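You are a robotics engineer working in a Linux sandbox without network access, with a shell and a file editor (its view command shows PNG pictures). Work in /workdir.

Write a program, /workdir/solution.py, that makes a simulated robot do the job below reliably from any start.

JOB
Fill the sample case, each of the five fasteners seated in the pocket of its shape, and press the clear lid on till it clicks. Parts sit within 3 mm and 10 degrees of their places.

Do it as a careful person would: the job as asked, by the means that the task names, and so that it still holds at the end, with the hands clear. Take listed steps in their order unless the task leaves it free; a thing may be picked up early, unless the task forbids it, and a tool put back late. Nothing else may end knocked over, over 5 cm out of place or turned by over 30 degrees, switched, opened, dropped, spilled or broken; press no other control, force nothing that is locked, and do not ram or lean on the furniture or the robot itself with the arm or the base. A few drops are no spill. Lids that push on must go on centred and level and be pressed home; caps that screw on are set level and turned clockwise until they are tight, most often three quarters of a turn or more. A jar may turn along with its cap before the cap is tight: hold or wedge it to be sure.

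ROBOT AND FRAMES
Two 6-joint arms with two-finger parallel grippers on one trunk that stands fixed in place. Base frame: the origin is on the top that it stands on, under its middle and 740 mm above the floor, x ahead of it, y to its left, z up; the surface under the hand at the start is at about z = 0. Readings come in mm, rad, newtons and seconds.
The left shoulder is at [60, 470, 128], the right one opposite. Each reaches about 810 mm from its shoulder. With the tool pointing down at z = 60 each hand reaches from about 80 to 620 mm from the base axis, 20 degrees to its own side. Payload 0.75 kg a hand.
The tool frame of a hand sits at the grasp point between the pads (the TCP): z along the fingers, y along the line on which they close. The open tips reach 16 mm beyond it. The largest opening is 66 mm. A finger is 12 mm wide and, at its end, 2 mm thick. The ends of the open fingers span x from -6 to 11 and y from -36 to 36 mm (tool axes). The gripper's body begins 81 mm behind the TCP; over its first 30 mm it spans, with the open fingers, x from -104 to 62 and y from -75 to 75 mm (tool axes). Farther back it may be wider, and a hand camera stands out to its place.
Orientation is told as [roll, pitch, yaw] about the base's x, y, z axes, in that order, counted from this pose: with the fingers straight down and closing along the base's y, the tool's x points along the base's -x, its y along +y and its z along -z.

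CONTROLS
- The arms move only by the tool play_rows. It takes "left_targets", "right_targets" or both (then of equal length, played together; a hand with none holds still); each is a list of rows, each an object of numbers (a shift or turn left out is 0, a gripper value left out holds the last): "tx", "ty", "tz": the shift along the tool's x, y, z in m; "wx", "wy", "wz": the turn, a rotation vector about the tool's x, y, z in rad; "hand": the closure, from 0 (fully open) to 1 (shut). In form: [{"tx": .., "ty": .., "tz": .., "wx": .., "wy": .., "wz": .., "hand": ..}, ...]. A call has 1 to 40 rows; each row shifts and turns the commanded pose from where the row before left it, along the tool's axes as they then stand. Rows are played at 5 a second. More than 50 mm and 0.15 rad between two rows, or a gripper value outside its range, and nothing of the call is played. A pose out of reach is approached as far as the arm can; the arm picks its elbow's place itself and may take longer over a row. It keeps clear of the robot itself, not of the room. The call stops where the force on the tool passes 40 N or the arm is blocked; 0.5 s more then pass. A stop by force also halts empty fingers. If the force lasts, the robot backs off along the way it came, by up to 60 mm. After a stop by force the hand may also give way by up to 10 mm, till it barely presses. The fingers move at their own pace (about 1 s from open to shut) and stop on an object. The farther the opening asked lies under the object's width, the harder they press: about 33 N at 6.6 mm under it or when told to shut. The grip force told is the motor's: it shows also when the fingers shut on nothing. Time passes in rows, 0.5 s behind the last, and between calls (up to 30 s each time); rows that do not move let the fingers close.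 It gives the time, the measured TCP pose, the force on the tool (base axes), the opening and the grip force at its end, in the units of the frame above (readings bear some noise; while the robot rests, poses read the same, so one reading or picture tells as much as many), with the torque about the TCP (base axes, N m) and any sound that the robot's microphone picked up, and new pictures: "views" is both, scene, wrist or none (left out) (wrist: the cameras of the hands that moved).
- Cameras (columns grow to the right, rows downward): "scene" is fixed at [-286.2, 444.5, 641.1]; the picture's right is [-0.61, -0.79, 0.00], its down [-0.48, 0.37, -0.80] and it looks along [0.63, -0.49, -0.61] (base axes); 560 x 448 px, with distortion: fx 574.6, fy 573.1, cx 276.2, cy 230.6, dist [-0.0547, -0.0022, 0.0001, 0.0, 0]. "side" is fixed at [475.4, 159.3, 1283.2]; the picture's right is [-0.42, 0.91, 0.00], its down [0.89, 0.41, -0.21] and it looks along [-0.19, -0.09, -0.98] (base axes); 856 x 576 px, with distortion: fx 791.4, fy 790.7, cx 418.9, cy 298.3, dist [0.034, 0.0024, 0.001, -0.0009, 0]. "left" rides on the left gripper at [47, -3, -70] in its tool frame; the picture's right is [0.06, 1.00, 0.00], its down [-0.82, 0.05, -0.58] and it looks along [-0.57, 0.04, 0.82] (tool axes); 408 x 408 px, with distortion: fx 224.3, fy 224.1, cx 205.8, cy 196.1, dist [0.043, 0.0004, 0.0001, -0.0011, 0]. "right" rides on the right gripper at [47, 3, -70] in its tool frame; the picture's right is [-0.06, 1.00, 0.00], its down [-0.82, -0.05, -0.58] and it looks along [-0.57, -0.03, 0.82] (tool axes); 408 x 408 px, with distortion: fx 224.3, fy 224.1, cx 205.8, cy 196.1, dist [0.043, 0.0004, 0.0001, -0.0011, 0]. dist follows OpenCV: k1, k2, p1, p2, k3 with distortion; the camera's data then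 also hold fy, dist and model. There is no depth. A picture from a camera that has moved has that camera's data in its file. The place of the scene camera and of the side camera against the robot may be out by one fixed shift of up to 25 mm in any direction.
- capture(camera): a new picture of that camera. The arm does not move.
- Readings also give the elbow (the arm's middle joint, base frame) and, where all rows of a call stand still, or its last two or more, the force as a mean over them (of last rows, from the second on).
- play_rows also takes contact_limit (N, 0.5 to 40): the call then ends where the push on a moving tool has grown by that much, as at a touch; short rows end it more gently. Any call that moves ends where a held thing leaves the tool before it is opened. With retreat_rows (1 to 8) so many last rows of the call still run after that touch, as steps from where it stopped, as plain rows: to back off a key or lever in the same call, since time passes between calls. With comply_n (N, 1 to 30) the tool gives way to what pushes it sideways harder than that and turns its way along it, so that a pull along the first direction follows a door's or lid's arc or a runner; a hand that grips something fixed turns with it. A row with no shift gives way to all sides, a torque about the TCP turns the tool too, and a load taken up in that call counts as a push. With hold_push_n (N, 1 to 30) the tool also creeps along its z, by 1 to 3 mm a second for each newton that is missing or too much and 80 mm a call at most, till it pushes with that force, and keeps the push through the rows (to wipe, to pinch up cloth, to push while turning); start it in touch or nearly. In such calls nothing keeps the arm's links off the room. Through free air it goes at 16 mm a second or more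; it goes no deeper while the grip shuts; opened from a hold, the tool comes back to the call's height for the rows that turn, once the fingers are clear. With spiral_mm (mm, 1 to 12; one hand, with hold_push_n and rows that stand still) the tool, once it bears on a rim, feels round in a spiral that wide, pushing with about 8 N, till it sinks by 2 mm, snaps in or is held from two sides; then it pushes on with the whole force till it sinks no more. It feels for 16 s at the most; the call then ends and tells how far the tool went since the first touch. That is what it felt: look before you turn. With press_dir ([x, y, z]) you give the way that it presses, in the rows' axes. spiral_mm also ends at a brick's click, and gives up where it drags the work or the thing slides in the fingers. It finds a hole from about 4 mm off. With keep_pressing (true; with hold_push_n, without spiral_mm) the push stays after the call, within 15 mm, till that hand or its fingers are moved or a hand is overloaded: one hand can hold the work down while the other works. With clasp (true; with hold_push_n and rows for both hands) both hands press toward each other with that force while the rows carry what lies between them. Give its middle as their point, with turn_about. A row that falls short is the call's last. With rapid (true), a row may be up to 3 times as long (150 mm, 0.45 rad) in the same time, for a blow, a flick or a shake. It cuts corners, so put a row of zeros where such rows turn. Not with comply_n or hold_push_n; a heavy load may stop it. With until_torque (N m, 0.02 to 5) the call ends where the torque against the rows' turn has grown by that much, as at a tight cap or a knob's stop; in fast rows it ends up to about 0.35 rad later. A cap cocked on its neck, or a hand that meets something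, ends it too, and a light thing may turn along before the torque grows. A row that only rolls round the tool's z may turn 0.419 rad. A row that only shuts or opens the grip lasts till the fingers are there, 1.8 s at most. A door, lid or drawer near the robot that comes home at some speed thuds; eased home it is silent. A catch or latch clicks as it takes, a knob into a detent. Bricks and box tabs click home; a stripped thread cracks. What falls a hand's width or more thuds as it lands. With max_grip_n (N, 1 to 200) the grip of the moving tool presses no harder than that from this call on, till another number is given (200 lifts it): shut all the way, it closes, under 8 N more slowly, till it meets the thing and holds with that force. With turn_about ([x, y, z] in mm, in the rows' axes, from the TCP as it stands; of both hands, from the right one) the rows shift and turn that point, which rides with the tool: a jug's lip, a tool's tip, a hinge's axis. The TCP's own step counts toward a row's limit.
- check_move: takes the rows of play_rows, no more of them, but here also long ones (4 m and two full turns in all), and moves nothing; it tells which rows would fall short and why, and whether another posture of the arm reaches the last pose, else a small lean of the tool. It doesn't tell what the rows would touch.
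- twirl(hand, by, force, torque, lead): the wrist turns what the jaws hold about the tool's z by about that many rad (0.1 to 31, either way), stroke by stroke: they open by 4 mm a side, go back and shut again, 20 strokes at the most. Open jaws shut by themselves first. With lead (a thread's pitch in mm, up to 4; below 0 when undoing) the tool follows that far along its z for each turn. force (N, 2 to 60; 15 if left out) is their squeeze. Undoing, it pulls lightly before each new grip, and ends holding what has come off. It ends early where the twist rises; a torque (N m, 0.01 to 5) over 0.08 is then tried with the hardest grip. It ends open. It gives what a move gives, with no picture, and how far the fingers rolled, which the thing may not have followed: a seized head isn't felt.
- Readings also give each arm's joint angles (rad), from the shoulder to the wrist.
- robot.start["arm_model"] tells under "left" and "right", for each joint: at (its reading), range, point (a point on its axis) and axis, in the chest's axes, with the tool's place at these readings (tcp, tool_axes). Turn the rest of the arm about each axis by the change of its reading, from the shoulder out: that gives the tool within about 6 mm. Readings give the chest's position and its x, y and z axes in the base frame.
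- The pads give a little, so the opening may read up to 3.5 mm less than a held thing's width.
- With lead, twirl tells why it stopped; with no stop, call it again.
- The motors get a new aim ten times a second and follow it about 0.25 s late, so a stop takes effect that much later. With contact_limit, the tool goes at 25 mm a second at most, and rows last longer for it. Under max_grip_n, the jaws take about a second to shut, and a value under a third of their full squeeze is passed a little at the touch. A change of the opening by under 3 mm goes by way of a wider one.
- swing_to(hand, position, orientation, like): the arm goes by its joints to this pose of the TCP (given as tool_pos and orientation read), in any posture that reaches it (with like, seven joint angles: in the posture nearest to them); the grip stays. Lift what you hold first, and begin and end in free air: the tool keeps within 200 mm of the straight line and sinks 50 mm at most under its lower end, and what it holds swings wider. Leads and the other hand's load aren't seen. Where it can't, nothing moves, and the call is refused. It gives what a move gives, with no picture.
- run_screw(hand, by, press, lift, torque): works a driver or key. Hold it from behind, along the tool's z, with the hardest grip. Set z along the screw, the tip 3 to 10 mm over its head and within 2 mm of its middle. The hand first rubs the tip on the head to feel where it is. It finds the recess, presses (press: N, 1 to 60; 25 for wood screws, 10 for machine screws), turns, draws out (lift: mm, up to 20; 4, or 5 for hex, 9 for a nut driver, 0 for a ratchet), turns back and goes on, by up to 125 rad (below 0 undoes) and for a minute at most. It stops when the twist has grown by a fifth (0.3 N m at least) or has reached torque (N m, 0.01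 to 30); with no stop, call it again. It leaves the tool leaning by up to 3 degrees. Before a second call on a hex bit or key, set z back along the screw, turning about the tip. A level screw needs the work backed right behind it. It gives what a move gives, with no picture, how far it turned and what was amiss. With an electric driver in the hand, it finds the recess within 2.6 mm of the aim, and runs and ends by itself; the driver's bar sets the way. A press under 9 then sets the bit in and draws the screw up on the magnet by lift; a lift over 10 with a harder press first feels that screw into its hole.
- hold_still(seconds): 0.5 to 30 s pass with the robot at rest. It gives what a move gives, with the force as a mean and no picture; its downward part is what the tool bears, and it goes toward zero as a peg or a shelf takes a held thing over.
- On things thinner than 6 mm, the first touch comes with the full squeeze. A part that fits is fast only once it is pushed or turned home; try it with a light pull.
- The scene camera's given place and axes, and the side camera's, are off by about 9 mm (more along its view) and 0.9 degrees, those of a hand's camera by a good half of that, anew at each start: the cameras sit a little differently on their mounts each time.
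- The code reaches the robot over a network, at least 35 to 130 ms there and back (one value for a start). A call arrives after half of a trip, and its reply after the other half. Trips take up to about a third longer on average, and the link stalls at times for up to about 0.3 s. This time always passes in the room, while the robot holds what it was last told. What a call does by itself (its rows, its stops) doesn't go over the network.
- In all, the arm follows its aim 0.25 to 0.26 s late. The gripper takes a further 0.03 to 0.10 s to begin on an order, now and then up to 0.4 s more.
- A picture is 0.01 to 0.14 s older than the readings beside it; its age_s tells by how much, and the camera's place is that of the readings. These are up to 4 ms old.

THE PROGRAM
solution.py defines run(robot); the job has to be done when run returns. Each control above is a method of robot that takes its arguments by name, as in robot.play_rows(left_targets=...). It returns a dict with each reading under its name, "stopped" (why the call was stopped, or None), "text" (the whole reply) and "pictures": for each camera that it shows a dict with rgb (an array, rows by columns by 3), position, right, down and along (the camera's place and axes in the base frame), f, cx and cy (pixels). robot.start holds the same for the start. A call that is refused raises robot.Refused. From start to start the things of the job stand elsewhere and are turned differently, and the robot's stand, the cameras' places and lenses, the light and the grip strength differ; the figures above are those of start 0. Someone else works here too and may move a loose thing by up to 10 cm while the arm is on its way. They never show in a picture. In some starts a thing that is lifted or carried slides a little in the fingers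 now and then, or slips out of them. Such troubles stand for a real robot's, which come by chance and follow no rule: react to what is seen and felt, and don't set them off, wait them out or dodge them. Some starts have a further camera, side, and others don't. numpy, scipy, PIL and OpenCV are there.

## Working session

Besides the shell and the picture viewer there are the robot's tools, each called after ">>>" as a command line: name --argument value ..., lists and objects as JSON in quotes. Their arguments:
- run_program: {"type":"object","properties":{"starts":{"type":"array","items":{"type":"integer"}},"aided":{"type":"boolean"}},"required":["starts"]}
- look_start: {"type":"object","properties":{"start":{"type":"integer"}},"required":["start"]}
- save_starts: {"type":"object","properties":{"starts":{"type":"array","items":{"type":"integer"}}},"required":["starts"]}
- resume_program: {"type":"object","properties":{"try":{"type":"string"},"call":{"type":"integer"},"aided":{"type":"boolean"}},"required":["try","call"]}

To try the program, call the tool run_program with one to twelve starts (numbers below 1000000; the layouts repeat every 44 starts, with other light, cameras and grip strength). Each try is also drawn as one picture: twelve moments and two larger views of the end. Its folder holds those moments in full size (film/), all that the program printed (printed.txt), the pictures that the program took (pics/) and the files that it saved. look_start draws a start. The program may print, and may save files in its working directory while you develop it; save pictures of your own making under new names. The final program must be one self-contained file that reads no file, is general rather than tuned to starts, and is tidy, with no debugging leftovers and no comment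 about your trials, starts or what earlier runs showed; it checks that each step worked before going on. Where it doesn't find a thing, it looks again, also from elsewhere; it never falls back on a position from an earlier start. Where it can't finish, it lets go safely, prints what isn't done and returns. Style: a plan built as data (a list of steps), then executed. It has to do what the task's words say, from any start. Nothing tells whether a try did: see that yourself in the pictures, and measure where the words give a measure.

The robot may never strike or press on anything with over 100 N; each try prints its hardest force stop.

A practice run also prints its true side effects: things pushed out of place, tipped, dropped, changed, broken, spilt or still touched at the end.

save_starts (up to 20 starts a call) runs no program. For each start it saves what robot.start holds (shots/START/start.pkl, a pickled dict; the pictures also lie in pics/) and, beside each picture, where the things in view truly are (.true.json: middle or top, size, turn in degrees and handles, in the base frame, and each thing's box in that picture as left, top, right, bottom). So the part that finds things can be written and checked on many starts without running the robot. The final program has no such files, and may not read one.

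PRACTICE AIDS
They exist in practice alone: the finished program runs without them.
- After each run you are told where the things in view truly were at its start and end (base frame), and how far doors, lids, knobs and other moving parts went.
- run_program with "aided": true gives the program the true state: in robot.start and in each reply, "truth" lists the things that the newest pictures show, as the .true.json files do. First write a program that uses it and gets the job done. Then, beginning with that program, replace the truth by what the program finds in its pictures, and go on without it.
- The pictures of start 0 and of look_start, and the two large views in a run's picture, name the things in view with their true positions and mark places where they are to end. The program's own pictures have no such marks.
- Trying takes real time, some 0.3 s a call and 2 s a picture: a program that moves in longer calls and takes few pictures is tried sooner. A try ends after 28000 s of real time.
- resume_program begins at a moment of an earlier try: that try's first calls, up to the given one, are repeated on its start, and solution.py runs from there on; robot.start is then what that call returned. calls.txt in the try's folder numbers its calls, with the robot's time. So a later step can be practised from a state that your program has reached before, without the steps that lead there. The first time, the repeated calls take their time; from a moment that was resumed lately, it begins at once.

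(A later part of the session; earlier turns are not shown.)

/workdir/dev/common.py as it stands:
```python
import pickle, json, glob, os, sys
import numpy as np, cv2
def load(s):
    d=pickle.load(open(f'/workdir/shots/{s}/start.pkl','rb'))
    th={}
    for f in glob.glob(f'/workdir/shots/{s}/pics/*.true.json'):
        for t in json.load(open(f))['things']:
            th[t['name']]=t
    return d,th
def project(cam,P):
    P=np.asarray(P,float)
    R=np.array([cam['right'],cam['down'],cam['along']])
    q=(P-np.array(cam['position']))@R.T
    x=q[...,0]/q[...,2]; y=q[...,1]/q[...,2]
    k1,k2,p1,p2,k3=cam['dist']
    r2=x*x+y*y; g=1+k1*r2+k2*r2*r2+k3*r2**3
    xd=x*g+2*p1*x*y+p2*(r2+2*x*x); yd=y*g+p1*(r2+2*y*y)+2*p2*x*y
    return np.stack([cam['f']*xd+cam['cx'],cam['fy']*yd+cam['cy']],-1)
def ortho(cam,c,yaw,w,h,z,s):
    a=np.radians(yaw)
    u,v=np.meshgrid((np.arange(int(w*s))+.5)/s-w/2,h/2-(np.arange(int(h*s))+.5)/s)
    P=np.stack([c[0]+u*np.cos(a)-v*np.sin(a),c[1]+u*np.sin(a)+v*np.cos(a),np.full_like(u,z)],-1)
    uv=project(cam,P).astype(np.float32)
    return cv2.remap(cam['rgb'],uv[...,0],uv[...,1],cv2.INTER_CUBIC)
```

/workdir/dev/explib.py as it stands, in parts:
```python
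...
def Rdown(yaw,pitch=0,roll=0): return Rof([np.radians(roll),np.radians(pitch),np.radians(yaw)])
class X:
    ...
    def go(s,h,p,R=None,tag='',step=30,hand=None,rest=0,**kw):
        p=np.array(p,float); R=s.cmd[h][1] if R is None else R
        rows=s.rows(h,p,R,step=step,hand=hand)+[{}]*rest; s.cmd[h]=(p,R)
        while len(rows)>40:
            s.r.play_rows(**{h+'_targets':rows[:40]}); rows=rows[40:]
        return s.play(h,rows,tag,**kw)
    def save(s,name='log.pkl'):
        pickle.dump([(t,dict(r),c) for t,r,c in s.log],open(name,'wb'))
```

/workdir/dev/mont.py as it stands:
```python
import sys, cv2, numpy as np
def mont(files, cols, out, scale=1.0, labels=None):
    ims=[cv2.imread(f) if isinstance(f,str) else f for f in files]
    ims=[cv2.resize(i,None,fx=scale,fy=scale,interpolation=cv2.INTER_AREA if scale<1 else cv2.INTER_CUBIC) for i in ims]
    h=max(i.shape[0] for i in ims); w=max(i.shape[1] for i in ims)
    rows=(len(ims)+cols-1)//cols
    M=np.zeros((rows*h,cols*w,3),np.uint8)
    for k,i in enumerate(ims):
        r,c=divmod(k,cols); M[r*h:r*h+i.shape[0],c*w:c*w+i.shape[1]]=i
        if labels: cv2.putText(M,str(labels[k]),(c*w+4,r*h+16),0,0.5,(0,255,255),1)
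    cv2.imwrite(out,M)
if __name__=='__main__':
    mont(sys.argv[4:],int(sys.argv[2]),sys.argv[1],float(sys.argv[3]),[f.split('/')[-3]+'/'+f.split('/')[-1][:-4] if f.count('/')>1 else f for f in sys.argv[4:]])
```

```bash
cd /workdir; ls runs/005_start0 runs/005_start0/pics | head -40; cut -c1-900 runs/005_start0/printed.txt | head -96 | sed 's/ op=66.* stop=None//' 
```

```text
runs/005_start0:
calls.txt
film
film.png
log.pkl
pics
printed.txt
solution.py

runs/005_start0/pics:
000_left.json
000_left.png
000_right.json
000_right.png
000_scene.json
000_scene.png
000_side.json
000_side.png
005_left.json
005_left.png
007_left.json
007_left.png
008_left.json
008_left.png
009_left.json
009_left.png
011_left.json
011_left.png
012_left.json
012_left.png
013_left.json
013_left.png
083_left.json
083_left.png
085_left.json
085_left.png
086_left.json
086_left.png
087_left.json
087_left.png
dict_keys(['stopped', 'text', 'time', 'left_tool_pos', 'left_orientation', 'left_ft_force', 'left_wrist_torque', 'left_opening', 'left_finger_force', 'left_joint angles', 'left_elbow', 'right_tool_pos', 'right_orientation', 'right_ft_force', 'right_wrist_torque', 'right_opening', 'right_finger_force', 'right_joint angles', 'right_elbow', 'chest position', 'chest axes', 'truth', 'pictures', 'arm_model'])
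zero           t=0.8 p=[371.6 189.  213.3] e=[-0.1  0.1  0. ] er=[0. 0. 0.] F=[-2.2, 1.4, -1.5]
zero           t=1.6 p=[371.6 189.  213.4] e=[-0.1  0.1  0.1] er=[0. 0. 0.] F=[-2.2, 2.7, -1.8]
zero           t=2.5 p=[371.6 188.9 213.4] e=[-0.1  0.   0.1] er=[0. 0. 0.] F=[-2.2, 0.9, -1.2]
time: 2.5
left_tool_pos: [371.6, 188.9, 213.4]
left_orientation: [0.01, 0.012, -0.005]
left_ft_force: [-2.2, 0.9, -1.2]
left_mean force: [-1.77, 1.83, -1.14]
left_wrist_torque: [-0.1, -0.05, 0.0]
left_opening: 66.0
left_finger_force: 0.1
left_joint angles: [0.733, 0.218, 0.0, 1.337, 0.0, 1.604, 0.728]
left_elbow: [150.9, 388.1, 408.3]
right_tool_pos: [337.1, -102.1, 212.7]
right_orientation: [-0.016, 0.012, 0.003]
right_ft_force: [-3.3, -3.7, -2.6]
right_mean force: [-2.78, -3.66, -2.6]
right_wrist_torque: [0.22, -0.1, 0.01]
right_opening: 66.0
right_finger_force: 0.1
right_joint angles: [0.925, 0.377, 0.0, 1.103, 0.0, 1.682, 0.922]
right_elbow: [160.1, -338.1, 385.0]
left joints allow a turn about the tool's z of: [3.665, -2.269]
chest position: [0.1, -0.0, 128.0]
chest axes: [[1.0, 0.0, 0.0], [0.0, 1.0, 0.0], [0.0, 0.0, 1.0]]
dict_keys(['stopped', 'text', 'time', 'left_tool_pos', 'left_orientation', 'left_ft_force', 'left_mean force', 'left_wrist_torque', 'left_opening', 'left_finger_force', 'left_joint angles', 'left_elbow', 'right_tool_pos', 'right_orientation', 'right_ft_force', 'right_mean force', 'right_wrist_torque', 'right_opening', 'right_finger_force', 'right_joint angles', 'right_elbow', "left joints allow a turn about the tool's z of", 'chest position', 'chest axes', 'truth', 'pictures'])
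park           t=4.9 p=[ 250.2 -329.1  231. ] e=[0.2 0.9 1. ] er=[ 0.4  -0.29 -0.06] F=[4.4, 3.9, 1.6]
case_a         t=6.9 p=[275.3  90.8 161.2] e=[ 0.9 -0.9  5.5] er=[-0.24 -0.65 -0.23] F=[0.7, -0.6, 2.7]
case_b         t=8.5 p=[306.   85.7  98.4] e=[ 0.2 -2.7  5. ] er=[-0.24 -0.65 -0.12] F=[0.8, -1.5, 2.6]
case_c         t=10.2 p=[333.   85.5  99.7] e=[1.4 2.1 2.1] er=[ 0.29 -0.47 -0.14] F=[-7.8, 8.3, -1.7]
case_d         t=12.6 p=[316.1 106.3  87.1] e=[ 1.9  0.5 -6.3] er=[1.06 0.58 0.31] F=[6.1, -7.8, 0.7]
case_e         t=14.8 p=[330.1 117.6  93.5] e=[-2.8  0.9 -8.8] er=[1.05 0.61 0.11] F=[-0.8, 0.8, -4.1]
case_f         t=16.6 p=[339.  147.6  77.8] e=[ 0.1 -0.1 -4.4] er=[ 0.7   0.5  -0.24] F=[6.1, -5.6, -1.3]
case_g         t=19.0 p=[317.1 103.6  85.8] e=[0.1 1.3 1.3] er=[ 0.06 -0.09  0.02] F=[-4.0, 6.0, -0.9]
ax0 1          t=19.9 p=[317.4 103.3  86. ] e=[-0.6  1.   1.5] er=[ 0.06 -0.09  0.02] F=[-4.7, 6.8, -1.6]
ax0 2          t=20.8 p=[317.5 103.2  86.1] e=[-1.5  0.9  1.6] er=[ 0.06 -0.09  0.02] F=[-4.7, 6.9, -1.5]
ax0 3          t=21.6 p=[318.4 102.9  85. ] e=[-1.6  0.6  0.5] er=[ 0.06 -0.1  -0.09] F=[-6.0, 6.1, -0.1]
ax0 4          t=22.4 p=[319.5 103.5  85.1] e=[-1.5  1.2  0.6] er=[ 0.06 -0.1  -0.09] F=[-3.8, 4.7, -0.2]
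ax0 5          t=23.2 p=[320.4 103.   85. ] e=[-1.6  0.7  0.5] er=[ 0.06 -0.1  -0.09] F=[-5.6, 6.9, -2.2]
ax0 6          t=24.0 p=[321.1 102.7  85.3] e=[-1.9  0.4  0.8] er=[ 0.06 -0.1  -0.09] F=[-4.9, 5.8, -1.2]
ax0 7          t=24.8 p=[322.2 101.9  85.2] e=[-1.8 -0.4  0.7] er=[ 0.06 -0.1  -0.09] F=[-5.6, 7.2, -1.2]
ax0 8          t=25.6 p=[323.2 102.3  85.4] e=[-1.8 -0.   0.9] er=[ 0.06 -0.1  -0.09] F=[-4.0, 5.9, -1.7]
ax0 7          t=26.5 p=[323.3 102.2  85.5] e=[-0.7 -0.1  1. ] er=[ 0.06 -0.1  -0.09] F=[-4.0, 5.0, -1.0]
ax0 6          t=27.3 p=[323.3 102.2  85.5] e=[ 0.3 -0.1  1. ] er=[ 0.06 -0.1  -0.09] F=[-0.9, 1.7, -0.3]
ax0 5          t=28.1 p=[323.3 102.2  85.5] e=[ 1.3 -0.1  1. ] er=[ 0.06 -0.1  -0.09] F=[0.6, -1.1, -0.1]
ax0 4          t=28.9 p=[323.  102.1  85.4] e=[ 2.  -0.2  0.9] er=[ 0.06 -0.09  0.08] F=[3.4, -2.1, 1.4]
ax0 3          t=29.7 p=[322.8 102.1  85.3] e=[ 2.8 -0.2  0.8] er=[ 0.03 -0.05 -0.04] F=[2.5, -2.9, 0.9]
ax0 2          t=30.5 p=[321.4 103.   83.9] e=[ 2.4  0.7 -0.6] er=[0.3  0.07 0.02] F=[4.5, -4.7, 1.1]
ax0 1          t=31.3 p=[319.9 102.   83.6] e=[ 1.9 -0.3 -0.9] er=[0.3  0.07 0.02] F=[3.1, -3.9, 0.1]
ax0 0          t=32.1 p=[319.  102.7  82.6] e=[ 2.   0.4 -1.9] er=[0.49 0.19 0.08] F=[4.0, -5.4, 0.9]
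ax0 -1         t=33.0 p=[318.  103.2  82. ] e=[ 2.   0.9 -2.5] er=[0.54 0.23 0.08] F=[4.9, -6.2, 0.9]
ax0 -2         t=33.9 p=[317.4 103.6  80.6] e=[ 2.4  1.3 -3.9] er=[0.68 0.32 0.08] F=[4.7, -7.2, 0.1]
ax0 -3         t=34.7 p=[316.5 103.2  80.6] e=[ 2.5  0.9 -3.9] er=[0.68 0.32 0.08] F=[5.2, -5.9, 0.8]
ax0 0          t=35.5 p=[316.6 103.1  80.6] e=[-0.4  0.8 -3.9] er=[0.59 0.26 0.08] F=[0.5, -2.4, 0.2]
ax1 1          t=36.3 p=[316.6 103.2  80.7] e=[-0.4 -0.1 -3.8] er=[ 0.54  0.23 -0.04] F=[1.2, -2.6, -1.0]
ax1 2          t=37.1 p=[317.1 103.5  80.6] e=[ 0.1 -0.8 -3.9] er=[ 0.54  0.23 -0.04] F=[3.6, -6.0, 0.1]
ax1 3          t=37.9 p=[316.8 104.2  80.2] e=[-0.2 -1.1 -4.3] er=[ 0.73  0.35 -0.09] F=[5.3, -8.2, 0.3]
ax1 4          t=38.8 p=[316.4 105.7  78.5] e=[-0.6 -0.6 -6. ] er=[ 0.82  0.42 -0.09] F=[6.0, -8.9, -0.5]
ax1 5          t=39.6 p=[317.  106.2  78.1] e=[-0.  -1.1 -6.4] er=[ 0.82  0.42 -0.09] F=[5.1, -9.0, -0.4]
ax1 6          t=40.4 p=[317.9 106.9  78.1] e=[ 0.9 -1.4 -6.4] er=[ 0.82  0.42 -0.09] F=[5.8, -8.0, -0.1]
ax1 7          t=41.2 p=[317.5 108.2  78.3] e=[ 0.5 -1.1 -6.2] er=[ 0.92  0.48 -0.09] F=[5.4, -8.1, 0.0]
ax1 8          t=42.0 p=[317.3 110.1  78.1] e=[ 0.3 -0.2 -6.4] er=[ 0.92  0.48 -0.09] F=[5.3, -7.0, -1.3]
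ax1 7          t=42.8 p=[317.3 110.2  78.1] e=[ 0.3  0.9 -6.4] er=[ 0.82  0.42 -0.09] F=[2.3, -3.9, -1.4]
ax1 6          t=43.7 p=[317.3 110.2  78.3] e=[ 0.3  1.9 -6.2] er=[ 0.82  0.42 -0.09] F=[1.6, -2.5, -2.9]
ax1 5          t=44.5 p=[317.3 110.2  78.5] e=[ 0.3  2.9 -6. ] er=[ 0.82  0.42 -0.09] F=[0.0, 1.8, -3.1]
ax1 4          t=45.5 p=[317.3 110.   78.6] e=[ 0.3  3.7 -5.9] er=[0.78 0.39 0.02] F=[-1.9, 2.5, -3.0]
ax1 3          t=46.3 p=[318.  108.8  79.9] e=[ 1.   3.5 -4.6] er=[0.63 0.29 0.02] F=[-3.0, 5.2, -2.7]
ax1 2          t=47.1 p=[317.4 106.9  81.6] e=[ 0.4  2.6 -2.9] er=[ 0.46  0.03 -0.04] F=[-3.4, 5.4, -1.9]
ax1 1          t=47.9 p=[317.5 106.7  81.7] e=[ 0.5  3.4 -2.8] er=[ 0.46  0.03 -0.04] F=[-3.6, 4.6, -2.1]
ax1 0          t=48.7 p=[318.3 105.9  82.9] e=[ 1.3  3.6 -1.6] er=[0.33 0.02 0.02] F=[-3.2, 5.6, -0.9]
ax1 -1         t=49.7 p=[317.  104.8  83.3] e=[-0.   3.5 -1.2] er=[ 0.29 -0.01  0.02] F=[-3.7, 5.7, -0.8]
ax1 -2         t=50.5 p=[317.8 103.8  84.7] e=[0.8 3.5 0.2] er=[ 0.13 -0.19  0.08] F=[-5.4, 7.4, -1.3]
ax1 -3         t=51.4 p=[316.8 102.3  84.7] e=[-0.2  3.   0.2] er=[ 0.13 -0.19  0.08] F=[-5.0, 7.3, -1.3]
ax1 0          t=52.2 p=[316.8 102.3  84.7] e=[-0.2 -0.   0.2] er=[ 0.13 -0.19  0.08] F=[-1.1, 1.4, 0.9]
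ax2 1          t=53.0 p=[316.8 102.3  84.7] e=[-0.2 -0.  -0.8] er=[ 0.13 -0.19  0.08] F=[-2.2, 1.7, -1.0]
ax2 2          t=53.8 p=[316.5 102.7  84.8] e=[-0.5  0.4 -1.7] er=[ 0.24 -0.05  0.14] F=[-2.0, 2.3, -1.3]
ax2 3          t=54.6 p=[316.6 102.7  85. ] e=[-0.4  0.4 -2.5] er=[0.33 0.02 0.14] F=[-0.3, 1.1, -1.2]
ax2 4          t=55.5 p=[316.2 103.2  85.2] e=[-0.8  0.9 -3.3] er=[0.52 0.15 0.02] F=[-2.8, 3.6, -1.8]
ax2 5          t=56.3 p=[316.1 103.5  85.3] e=[-0.9  1.2 -4.2] er=[0.57 0.18 0.02] F=[-1.4, 1.0, -1.7]
ax2 6          t=57.1 p=[315.9 103.8  85.5] e=[-1.1  1.5 -5. ] er=[ 0.7   0.19 -0.04] F=[-0.7, 0.9, -2.5]
ax2 7          t=57.9 p=[315.5 104.2  86. ] e=[-1.5  1.9 -5.5] er=[0.79 0.26 0.02] F=[-2.8, 3.2, -3.0]
ax2 8          t=58.8 p=[315.5 104.3  86.2] e=[-1.5  2.  -6.3] er=[0.79 0.26 0.02] F=[-2.3, 2.6, -3.1]
ax2 7          t=59.6 p=[315.6 104.2  86.5] e=[-1.4  1.9 -5. ] er=[0.79 0.26 0.02] F=[-1.2, 2.7, -2.7]
ax2 6          t=60.4 p=[315.7 104.1  86.7] e=[-1.3  1.8 -3.8] er=[0.79 0.26 0.02] F=[-0.1, -0.3, -0.4]
ax2 5          t=61.2 p=[316.1 103.6  86.8] e=[-0.9  1.3 -2.7] er=[0.65 0.16 0.02] F=[1.6, -3.1, 0.2]
ax2 4          t=62.0 p=[316.2 103.4  86.7] e=[-0.8  1.1 -1.8] er=[0.43 0.08 0.02] F=[0.9, -2.3, 0.4]
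ax2 3          t=62.8 p=[316.3 103.4  86.7] e=[-0.7  1.1 -0.8] er=[0.43 0.08 0.02] F=[1.8, -1.3, 0.4]
ax2 2          t=63.7 p=[316.6 102.9  86.7] e=[-0.4  0.6  0.2] er=[0.33 0.02 0.02] F=[3.0, -4.1, 1.2]
ax2 1          t=64.5 p=[316.9 102.4  86.7] e=[-0.1  0.1  1.2] er=[ 0.29 -0.01  0.02] F=[0.9, -2.7, 0.6]
ax2 0          t=65.3 p=[317.2 102.1  86.6] e=[ 0.2 -0.2  2.1] er=[ 0.1  -0.14  0.02] F=[2.2, -1.7, 1.5]
ax2 -1         t=66.1 p=[317.4 102.   86.5] e=[ 0.4 -0.3  3. ] er=[ 0.   -0.21  0.02] F=[1.8, -0.6, 2.1]
ax2 -2         t=66.9 p=[317.7 101.7  86. ] e=[ 0.7 -0.6  3.5] er=[-0.01 -0.29 -0.03] F=[2.2, -3.4, 3.9]
ax2 -3         t=67.8 p=[317.7 101.6  85.8] e=[ 0.7 -0.7  4.3] er=[-0.01 -0.29 -0.03] F=[0.6, -1.6, 2.8]
ax2 0          t=68.6 p=[317.7 101.7  85.7] e=[ 0.7 -0.6  1.2] er=[-0.01 -0.29 -0.03] F=[-0.7, 0.9, 1.6]
free           t=70.6 p=[260.3 248.8 149.8] e=[ 0.3 -1.2 -0.2] er=[-0.26 -0.31 -0.28] F=[3.8, -4.7, -0.4]
```

```bash
cd /workdir; python3 dev/mont.py view/a.png 3 1.5 $(ls runs/005_start0/pics/*left.png | sed -n 2,7p)
```

```text
(no output)
```

View /workdir/view/a.png

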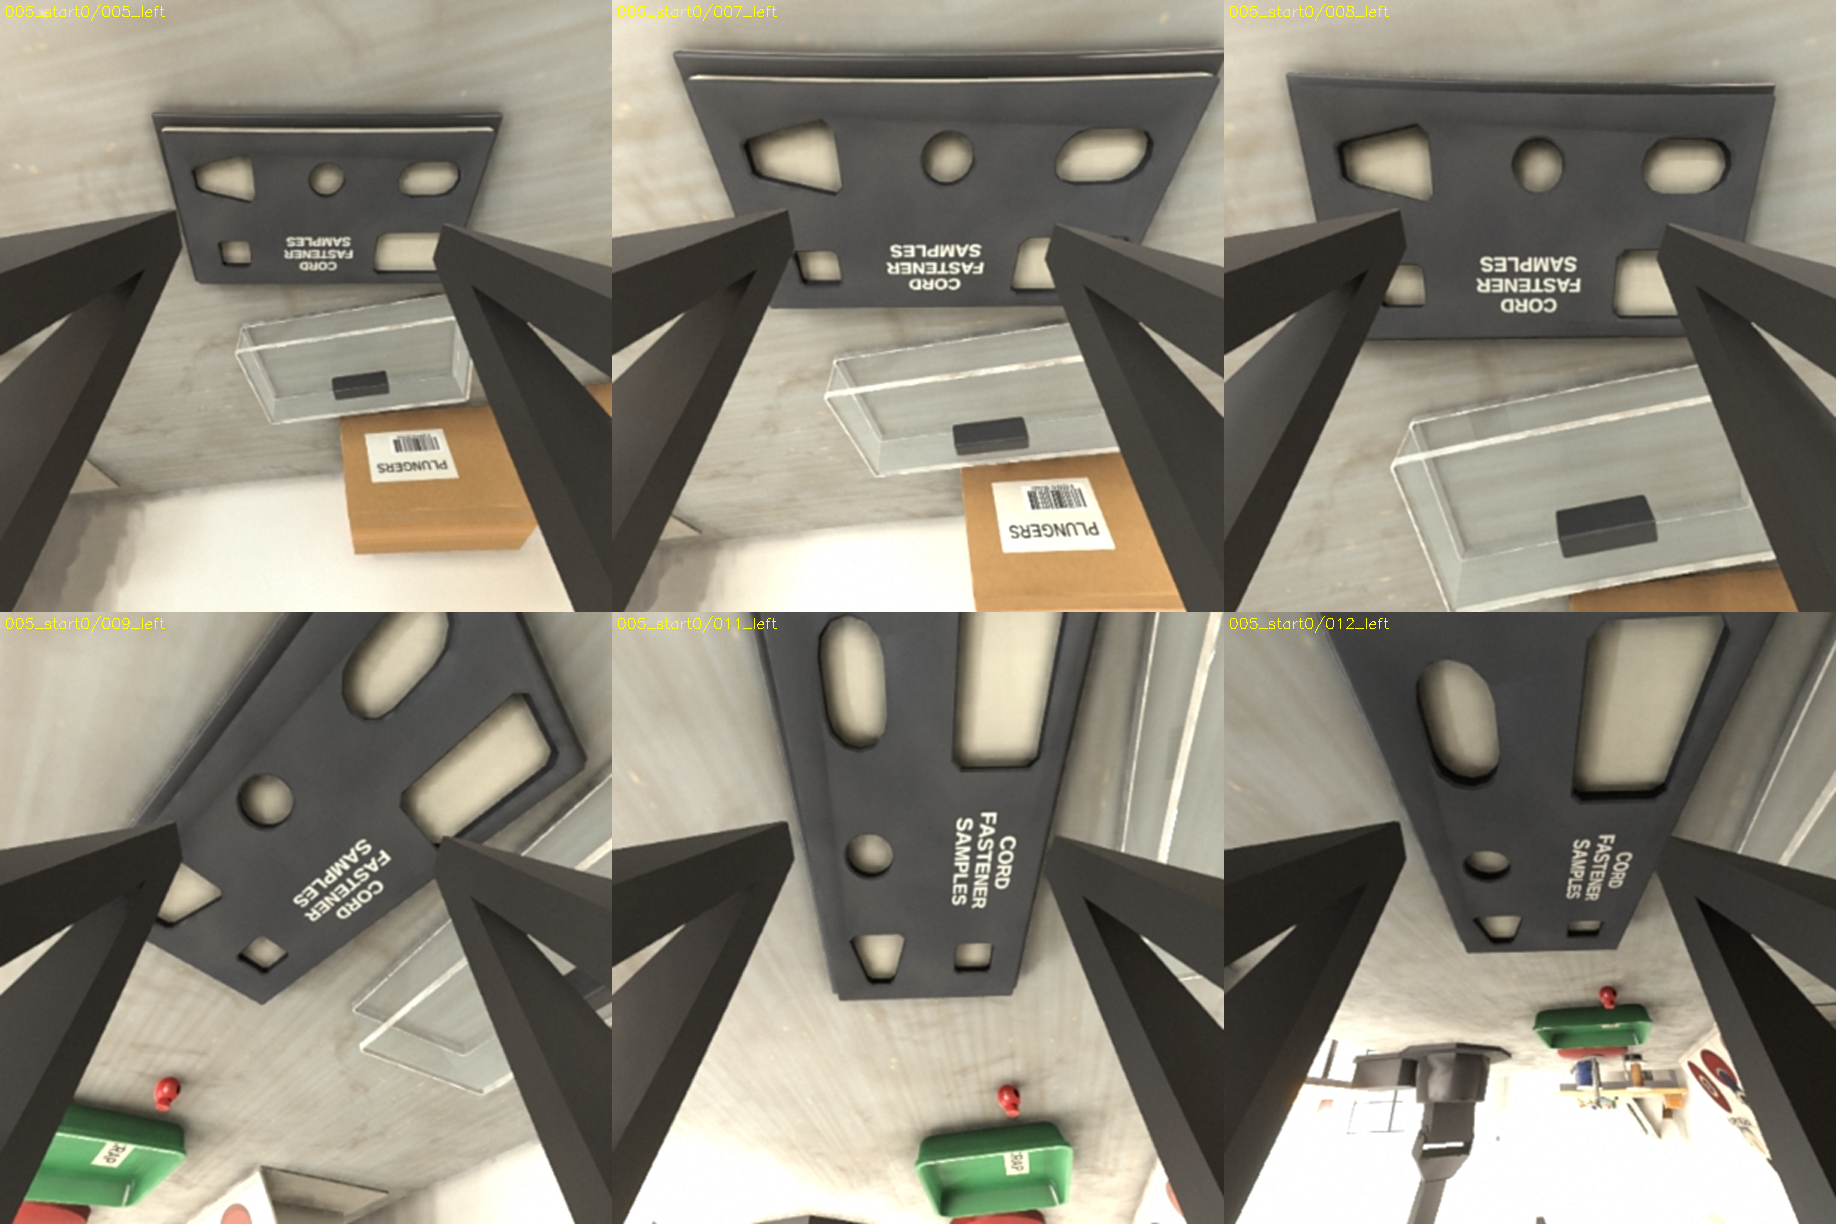

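```bash
cd /workdir; cat > dev/e2.py <<'E'
def run(robot):
    x=X(robot); h='left'
    T={t['name']:t for t in robot.start['truth']}
    x.go('right',[250,-330,230],Rdown(0),'park')
    def look(t,yaw,dist,tag,pitch=0,al=(-0.3,0.04,0.95)):
        R=Rdown(yaw,pitch)
        cam=np.array([47,-3,-70.]); al=np.array(al)
        p=np.array(t)-R@(cam+al*dist)
        return x.go(h,p,R,tag,views='wrist',rest=2)
    for n,t in T.items():
        if 'stopper' in n or 'buckle' in n:
            c=np.array(t['centre']); az=np.degrees(np.arctan2(c[1]-470,c[0]-60))
            x.go(h,[c[0],c[1],120],Rdown(az),'over')
            for dy in (-135,-90,-45,0,45,90,135):
                look(c,az+dy,125,f'{n}|{dy}',0,(-0.45,0.04,0.89))
            look(c,az+45,125,f'{n}|top1',15,(-0.26,0.04,0.96))
            look(c,az,125,f'{n}|top2',15,(-0.26,0.04,0.96))
            look(c,az,125,f'{n}|low',-20,(-0.57,0.04,0.82))
            x.go(h,[c[0],c[1],120],Rdown(az),'over')
    for n in ('sample case','case lid'):
        t=T[n]; c=np.array(t['centre']); az=np.degrees(np.arctan2(c[1]-470,c[0]-60)); c[2]=21
        x.go(h,[c[0],c[1],160],Rdown(az),'over')
        for dy in (-130,-90,-45,0,45,90,130):
            look(c,az+dy,190,f'{n}|{dy}',0,(-0.35,0.04,0.93))
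        for dy in (90,45,0,-45,-90):
            look(c,az+dy,165,f'{n}|top{dy}',15,(-0.26,0.04,0.96))
        for dy in (-45,0,45):
            look(c,az+dy,190,f'{n}|low{dy}',-25,(-0.45,0.04,0.89))
        x.go(h,[c[0],c[1],160],Rdown(az),'over')
    x.save()
E
cat dev/explib.py dev/e2.py > solution.py
```

```text
(no output)
```

>>> run_program --starts '[39]' --aided true

```text
start 39: the program ran to its end; ended at 225 s after 95 calls; force stops 0; side effects: none; picture: runs/006_start39/film.png
truly, at the start (base frame, mm): sample case middle [280.0, 261.0, 11.0], turned -94.0 degrees; two-hole stopper middle [197.0, 31.0, 7.0], turned 29.0 degrees; ball stopper middle [414.0, 125.0, 11.0], turned -75.0 degrees; wheel stopper middle [162.0, 285.0, 7.0], turned 36.0 degrees; strap buckle middle [266.0, 56.0, 7.0], turned -7.0 degrees; cube stopper middle [143.0, 172.0, 11.0], turned 136.0 degrees; case lid middle [450.0, 270.0, 25.0], turned 74.0 degrees; spool middle [305.0, -550.0, 29.0], turned -90.0 degrees; dispenser foot middle [325.0, -380.0, 49.0], turned -90.0 degrees; empty spool middle [415.0, -620.0, 29.0], turned -90.0 degrees; leaflet middle [604.0, -380.0, 133.0], turned -90.0 degrees; scrap tray middle [335.0, -180.0, 13.0], turned -90.0 degrees; stock carton middle [655.0, 250.0, 50.0], turned -93.0 degrees; stock carton middle [645.0, 520.0, 60.0], turned -88.0 degrees
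truly, at the end (base frame, mm): sample case middle [280.0, 261.0, 11.0], turned -94.0 degrees; two-hole stopper middle [197.0, 31.0, 7.0], turned 29.0 degrees; ball stopper middle [414.0, 125.0, 11.0], turned -75.0 degrees; wheel stopper middle [162.0, 285.0, 7.0], turned 36.0 degrees; strap buckle middle [261.0, 57.0, 7.0], turned -2.0 degrees; cube stopper middle [143.0, 172.0, 11.0], turned 136.0 degrees; case lid middle [450.0, 273.0, 25.0], turned 73.0 degrees; stock carton middle [655.0, 250.0, 50.0], turned -93.0 degrees; dispenser foot middle [325.0, -380.0, 49.0], turned -90.0 degrees; scrap tray middle [335.0, -180.0, 13.0], turned -90.0 degrees; spool middle [305.0, -550.0, 29.0], turned -90.0 degrees; stock carton middle [645.0, 520.0, 60.0], turned -88.0 degrees; leaflet middle [604.0, -380.0, 133.0], turned -90.0 degrees; empty spool middle [415.0, -620.0, 29.0], turned -90.0 degrees
 -0.3] op=66.0 ff=0.0 stop=None
sample case|low45 t=183.6 p=[207.5 249.9  92.9] e=[ 4.1 -4.5 -1.6] er=[1.91 0.52 0.45] F=[-0.6, 5.4, -2.0] op=66.0 ff=0.1 stop=None
over           t=185.6 p=[281.9 253.4 158.2] e=[ 1.9 -7.6 -1.8] er=[2.14 0.35 0.42] F=[-3.5, 4.0, -1.8] op=66.0 ff=0.0 stop=None
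over           t=187.6 p=[452.3 262.4 156.6] e=[ 2.3 -7.6 -3.4] er=[1.98 0.98 0.14] F=[-6.7, 4.3, -3.6] op=66.0 ff=0.1 stop=None
case lid|-130  t=191.9 p=[470.6 273.7 125.7] e=[ 4.4 -8.1 -2. ] er=[1.85 0.91 0.33] F=[-3.3, 0.5, 0.4] op=66.0 ff=0.0 stop=None
case lid|-90   t=193.9 p=[460.  281.  117.4] e=[  5.2  -8.5 -10.3] er=[2.25 1.74 0.01] F=[6.6, -3.7, -1.1] op=66.0 ff=0.0 stop=None
case lid|-45   t=196.1 p=[445.3 281.6 118.2] e=[ 5.7 -5.6 -9.5] er=[2.47 1.84 0.61] F=[10.1, -4.8, -0.1] op=66.0 ff=0.1 stop=None
case lid|0     t=198.3 p=[435.8 269.3 117.6] e=[  5.3  -5.5 -10.1] er=[2.55 1.98 0.24] F=[9.4, -5.1, 0.6] op=66.0 ff=0.0 stop=None
case lid|45    t=200.5 p=[435.8 253.8 123.4] e=[ 3.  -5.8 -4.3] er=[1.91 1.16 0.07] F=[-7.3, 4.4, -2.1] op=66.0 ff=0.0 stop=None
case lid|90    t=202.7 p=[448.1 246.7 123.8] e=[ 2.9 -3.8 -3.9] er=[1.85 0.98 0.25] F=[-7.2, 4.6, -0.9] op=66.0 ff=0.0 stop=None
case lid|130   t=204.7 p=[460.7 244.6 123.5] e=[ 1.9 -7.4 -4.2] er=[2.08 1.18 0.07] F=[-8.4, 4.7, -1.8] op=66.0 ff=0.1 stop=None
case lid|top90 t=206.9 p=[469.5 286.1 102.1] e=[ 4.  -6.1 -3.2] er=[1.97 0.62 0.38] F=[-1.0, -1.3, 0.0] op=66.0 ff=0.0 stop=None
case lid|top45 t=209.1 p=[478.8 269.5 102.3] e=[ 2.1 -5.3 -3. ] er=[1.81 1.04 0.67] F=[-8.4, 2.9, -1.1] op=66.0 ff=0.0 stop=None
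case lid|top0  t=211.3 p=[475.6 249.6 101.3] e=[ 3.4 -4.9 -4. ] er=[2.04 1.24 0.77] F=[-10.1, 4.8, -1.5] op=66.0 ff=0.0 stop=None
case lid|top-45 t=213.5 p=[459.2 237.2  91.5] e=[  4.4  -6.1 -13.8] er=[2.65 2.07 0.59] F=[10.2, -7.4, 0.0] op=66.0 ff=0.1 stop=None
case lid|top-90 t=215.7 p=[439.9 241.9  94.9] e=[  5.4  -5.9 -10.4] er=[2.62 1.82 0.72] F=[9.0, -6.1, -0.3] op=66.0 ff=0.0 stop=None
case lid|low-45 t=218.3 p=[425.2 336.9  89.4] e=[ 3.1 -4.8 -5.1] er=[2.07 1.67 0.11] F=[7.8, -1.6, -1.3] op=66.0 ff=0.1 stop=None
case lid|low0  t=220.5 p=[384.1 294.7  90. ] e=[ 4.5 -6.2 -4.5] er=[1.89 1.5  0.6 ] F=[6.0, -2.6, 0.3] op=66.0 ff=0.0 stop=None
case lid|low45 t=222.7 p=[380.7 239.3  91.1] e=[ 2.4 -2.8 -3.4] er=[1.99 0.95 0.69] F=[-3.5, 5.2, -0.9] op=66.0 ff=0.1 stop=None
over           t=224.6 p=[453.  264.8 156.2] e=[ 3.  -5.2 -3.8] er=[1.82 0.68 0.43] F=[-7.1, 3.9, -2.6] op=66.0 ff=0.0 stop=None
```

```bash
cd /workdir; sed 's/ op=.* stop=None//; s/ F=.*\]//' runs/006_start39/printed.txt | head -66 | cut -c1-130 | awk 'NR%2==0'; cat > dev/t3.py <<'E'
from common import *
from mont import mont
L=pickle.load(open('runs/006_start39/log.pkl','rb'))
T={t['name']:t for t in L[0][1]['truth']}
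ims=[];lab=[]
for tag,r,c in L:
    if '|' in tag and ('stopper' in tag or 'buckle' in tag):
        n=tag.split('|')[0]; cam=r['pictures']['left']
        t=[t for t in r['truth'] if t['name']==n][0]
        b=t['box']; u,v=(b[0]+b[2])//2,(b[1]+b[3])//2
        w=60 if 'buckle' in n else 45 if ('two' in n or 'wheel' in n) else 30
        im=cv2.getRectSubPix(cam['rgb'],(2*w,2*w),(u,v))
        ims.append(cv2.resize(im,(200,200),interpolation=cv2.INTER_CUBIC)[...,::-1]); lab.append(tag.split('|')[1])
mont(ims,10,'view/a.png',1,lab)
E
python3 dev/t3.py
```

```text
over           t=5.2 p=[196.6  34.  119.6] e=[-0.4  3.  -0.4] er=[ 0.61 -0.23  0.47]
two-hole stopper|-90 t=11.8 p=[206.3  35.1  43.3] e=[ 1.1 -0.6 -5. ] er=[ 0.95 -0.37 -0.56]
two-hole stopper|0 t=16.1 p=[195.   41.9  38.9] e=[ 2.7  2.7 -9.3] er=[ 1.57 -0.23  0.18]
two-hole stopper|90 t=20.5 p=[191.   29.2  46. ] e=[ 2.2  2.9 -2.2] er=[ 0.57 -0.48 -0.03]
two-hole stopper|top1 t=26.1 p=[220.6  17.4  50.9] e=[ 0.7  0.7 -0.6] er=[ 0.59 -0.3   0.1 ]
two-hole stopper|low t=30.3 p=[189.3  63.8  23.4] e=[ 4.3  1.  -5.8] er=[ 1.35 -0.26  0.3 ]
over           t=33.9 p=[413.9 126.1 118.3] e=[-0.1  1.1 -1.7] er=[0.49 0.09 0.09]
ball stopper|-90 t=40.5 p=[418.  131.2  44.2] e=[-1.  -1.8 -8. ] er=[ 0.88  0.66 -0.15]
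ball stopper|0 t=44.9 p=[407.3 132.5  42.4] e=[ 1.3  2.5 -9.9] er=[ 1.13  0.74 -0.03]
ball stopper|90 t=49.2 p=[409.2 118.6  52.2] e=[ 0.2  1.6 -0. ] er=[ 0.37 -0.04  0.16]
ball stopper|top1 t=54.8 p=[439.7 124.2  55.3] e=[-1.3  0.9 -0.2] er=[ 0.39 -0.1   0.25]
ball stopper|low t=59.0 p=[390.7 145.6  30.7] e=[ 2.4 -1.6 -2.5] er=[ 0.43 -0.02 -0.25]
over           t=63.0 p=[166.4 280.5 118.5] e=[ 4.4 -4.5 -1.5] er=[-0.16 -0.55  0.17]
wheel stopper|-90 t=69.5 p=[171.4 289.7  49.5] e=[ 2.3 -1.5  1.3] er=[ 0.16 -0.76  0.15]
wheel stopper|0 t=73.9 p=[158.  291.   48.8] e=[ 2.2 -1.1  0.5] er=[ 0.23 -0.66 -0.06]
wheel stopper|90 t=78.3 p=[154.2 281.8  48.1] e=[-0.7  3.  -0.1] er=[ 0.45 -0.34 -0.16]
wheel stopper|top1 t=83.9 p=[186.  275.4  52.7] e=[-1.3 -0.2  1.2] er=[ 0.11 -0.44  0.26]
wheel stopper|low t=87.7 p=[147.4 308.5  31.2] e=[ 3.5 -5.2  2. ] er=[2.11 0.92 0.41]
over           t=91.7 p=[271.7  49.9 109.6] e=[  5.7  -6.1 -10.4] er=[2.48 0.67 0.45]
strap buckle|-90 t=98.3 p=[276.7  58.5  30.6] e=[  3.3  -3.4 -17.6] er=[ 3.21  1.01 -0.22]
strap buckle|0 t=102.7 p=[265.6  61.   30.5] e=[  5.5  -2.4 -17.8] er=[3.23 1.23 0.05]
strap buckle|90 t=107.0 p=[263.4  47.2  38.8] e=[ 4.8 -2.9 -9.4] er=[2.49 0.92 0.25]
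strap buckle|top1 t=112.7 p=[294.   42.4  42.2] e=[ 3.1 -3.1 -9.3] er=[2.47 0.65 0.41]
strap buckle|low t=116.8 p=[253.7  81.5  15.1] e=[  4.6  -4.  -14.1] er=[3.12 0.95 0.3 ]
over           t=120.0 p=[147.3 164.1 111.9] e=[ 4.3 -7.9 -8.1] er=[2.94 0.54 0.52]
cube stopper|-90 t=126.6 p=[155.2 170.4  46.1] e=[ 3.8 -6.  -6.1] er=[ 2.63  0.61 -0.06]
cube stopper|0 t=131.0 p=[145.1 175.6  45.9] e=[ 6.5 -4.8 -6.4] er=[2.73 0.66 0.52]
cube stopper|90 t=135.4 p=[139.1 164.8  48.5] e=[ 4.5 -2.8 -3.7] er=[ 2.25  0.45 -0.09]
cube stopper|top1 t=141.0 p=[168.9 152.9  50.1] e=[ 3.4 -4.1 -5.4] er=[2.17 0.51 0.49]
cube stopper|low t=145.1 p=[137.  201.4  29. ] e=[ 5.  -2.7 -4.2] er=[2.43 0.46 0.37]
over           t=148.4 p=[280.5 254.8 151.1] e=[ 0.5 -6.2 -8.9] er=[2.72 1.29 0.19]
sample case|-90 t=154.8 p=[294.6 269.5 123.2] e=[ 4.5 -8.8 -4.5] er=[ 2.36  1.23 -0.24]
sample case|0  t=159.2 p=[267.3 262.7 124.9] e=[ 4.6 -8.4 -2.8] er=[2.24 1.04 0.43]Traceback (most recent call last):
  File "/workdir/dev/t3.py", line 10, in <module>
    b=t['box']; u,v=(b[0]+b[2])//2,(b[1]+b[3])//2
      ~^^^^^^^
KeyError: 'box'
```

View /workdir/view/a.png

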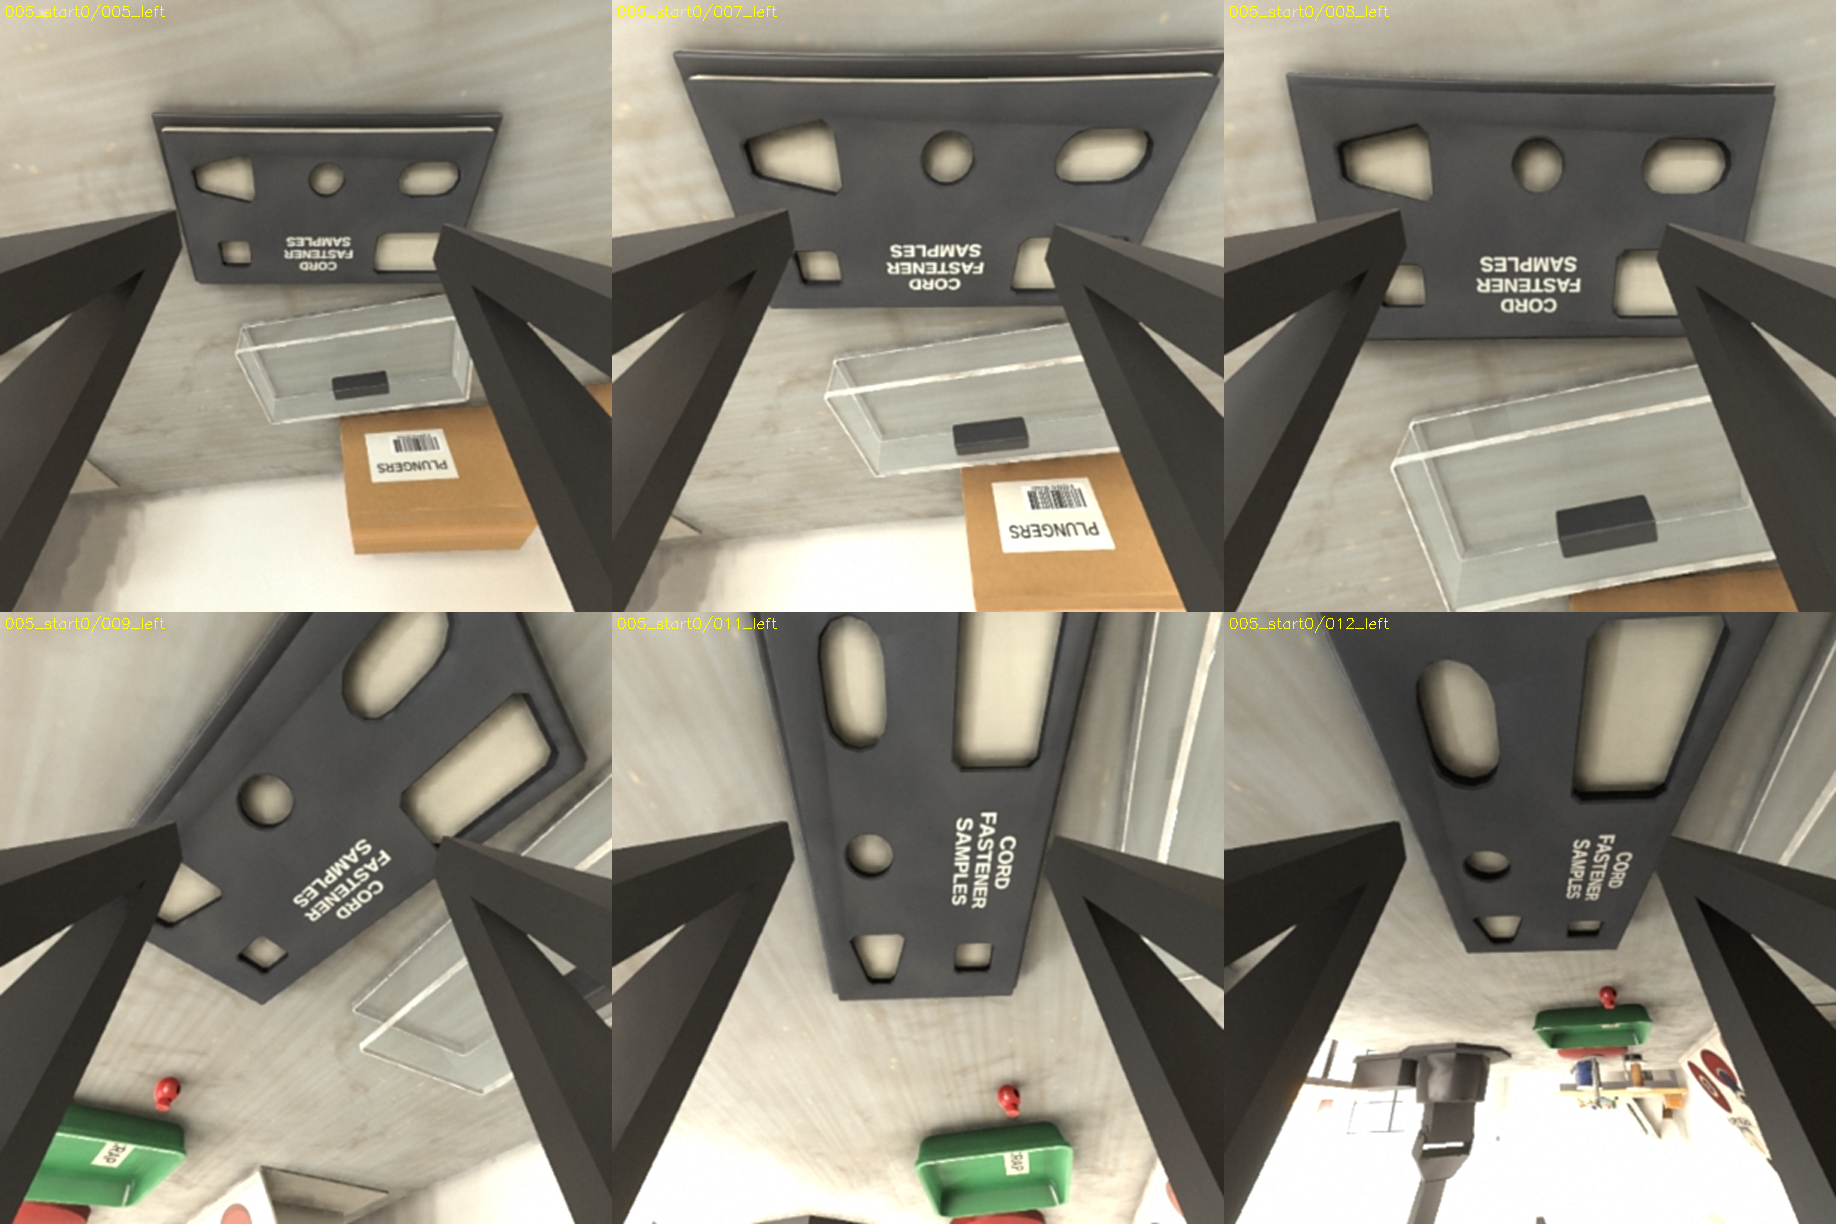

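```bash
cd /workdir; cat > dev/t3.py <<'E'
from common import *
from mont import mont
L=pickle.load(open('runs/006_start39/log.pkl','rb'))
T={t['name']:t for t in L[0][1]['truth']}
ims=[];lab=[]
for tag,r,c in L:
    if tag.startswith('wheel stopper|low') or tag.startswith('wheel stopper|top2'): print(r['text'][:150], r['left_joint angles'], r['text'][-300:])
    if '|' in tag and ('stopper' in tag or 'buckle' in tag):
        n=tag.split('|')[0]; cam=r['pictures']['left']
        t=[t for t in r['truth'] if t['name']==n][0]
        u,v=project(cam,t['centre'])
        hsv=cv2.cvtColor(cam['rgb'],cv2.COLOR_RGB2HSV); m=(hsv[...,1]>110)&(hsv[...,2]>60)
        yy,xx=np.nonzero(m); k=np.hypot(xx-u,yy-v)<60; u,v=xx[k].mean(),yy[k].mean()
        w=62 if 'buckle' in n else 45 if ('two' in n or 'wheel' in n) else 30
        im=cv2.getRectSubPix(cam['rgb'],(2*w,2*w),(u,v))
        ims.append(cv2.resize(im,(190,190),interpolation=cv2.INTER_CUBIC)[...,::-1]); lab.append(tag.split('|')[1])
mont(ims,10,'view/b.png',1,lab)
E
python3 dev/t3.py
```

```text
time: 86.1
left_tool_pos: [174.1, 262.2, 51.9]
left_orientation: [0.01, 0.26, -1.058]
left_ft_force: [-2.2, 4.5, -0.5]
left_mean force: [-2.75, 4.9, - [1.073, -0.024, 0.0, 2.258, -0.007, 1.169, 0.019] ening: 66.0
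right_finger_force: 0.1
right_joint angles: [0.642, -0.41, 0.0, 1.972, -0.005, 1.58, 0.639]
right_elbow: [8.1, -509.1, 427.2]
left joints allow a turn about the tool's z of: [2.967, -2.967]
chest position: [0.1, -0.2, 127.9]
chest axes: [[1.0, 0.0, 0.0], [0.0, 1.0, 0.0], [0.0, 0.0, 1.0]]
time: 87.7
left_tool_pos: [147.4, 308.5, 31.2]
left_orientation: [0.004, -0.309, -1.061]
left_ft_force: [2.6, -4.2, -0.1]
left_wrist_torque: [0.14, 0. [1.086, -0.55, 0.0, 2.822, -0.021, 0.564, 0.038] ening: 66.0
right_finger_force: 0.0
right_joint angles: [0.642, -0.41, 0.0, 1.972, -0.005, 1.58, 0.639]
right_elbow: [8.1, -509.1, 427.2]
left joints allow a turn about the tool's z of: [0.698, -0.524]
chest position: [0.1, -0.2, 127.9]
chest axes: [[1.0, 0.0, 0.0], [0.0, 1.0, 0.0], [0.0, 0.0, 1.0]]
```

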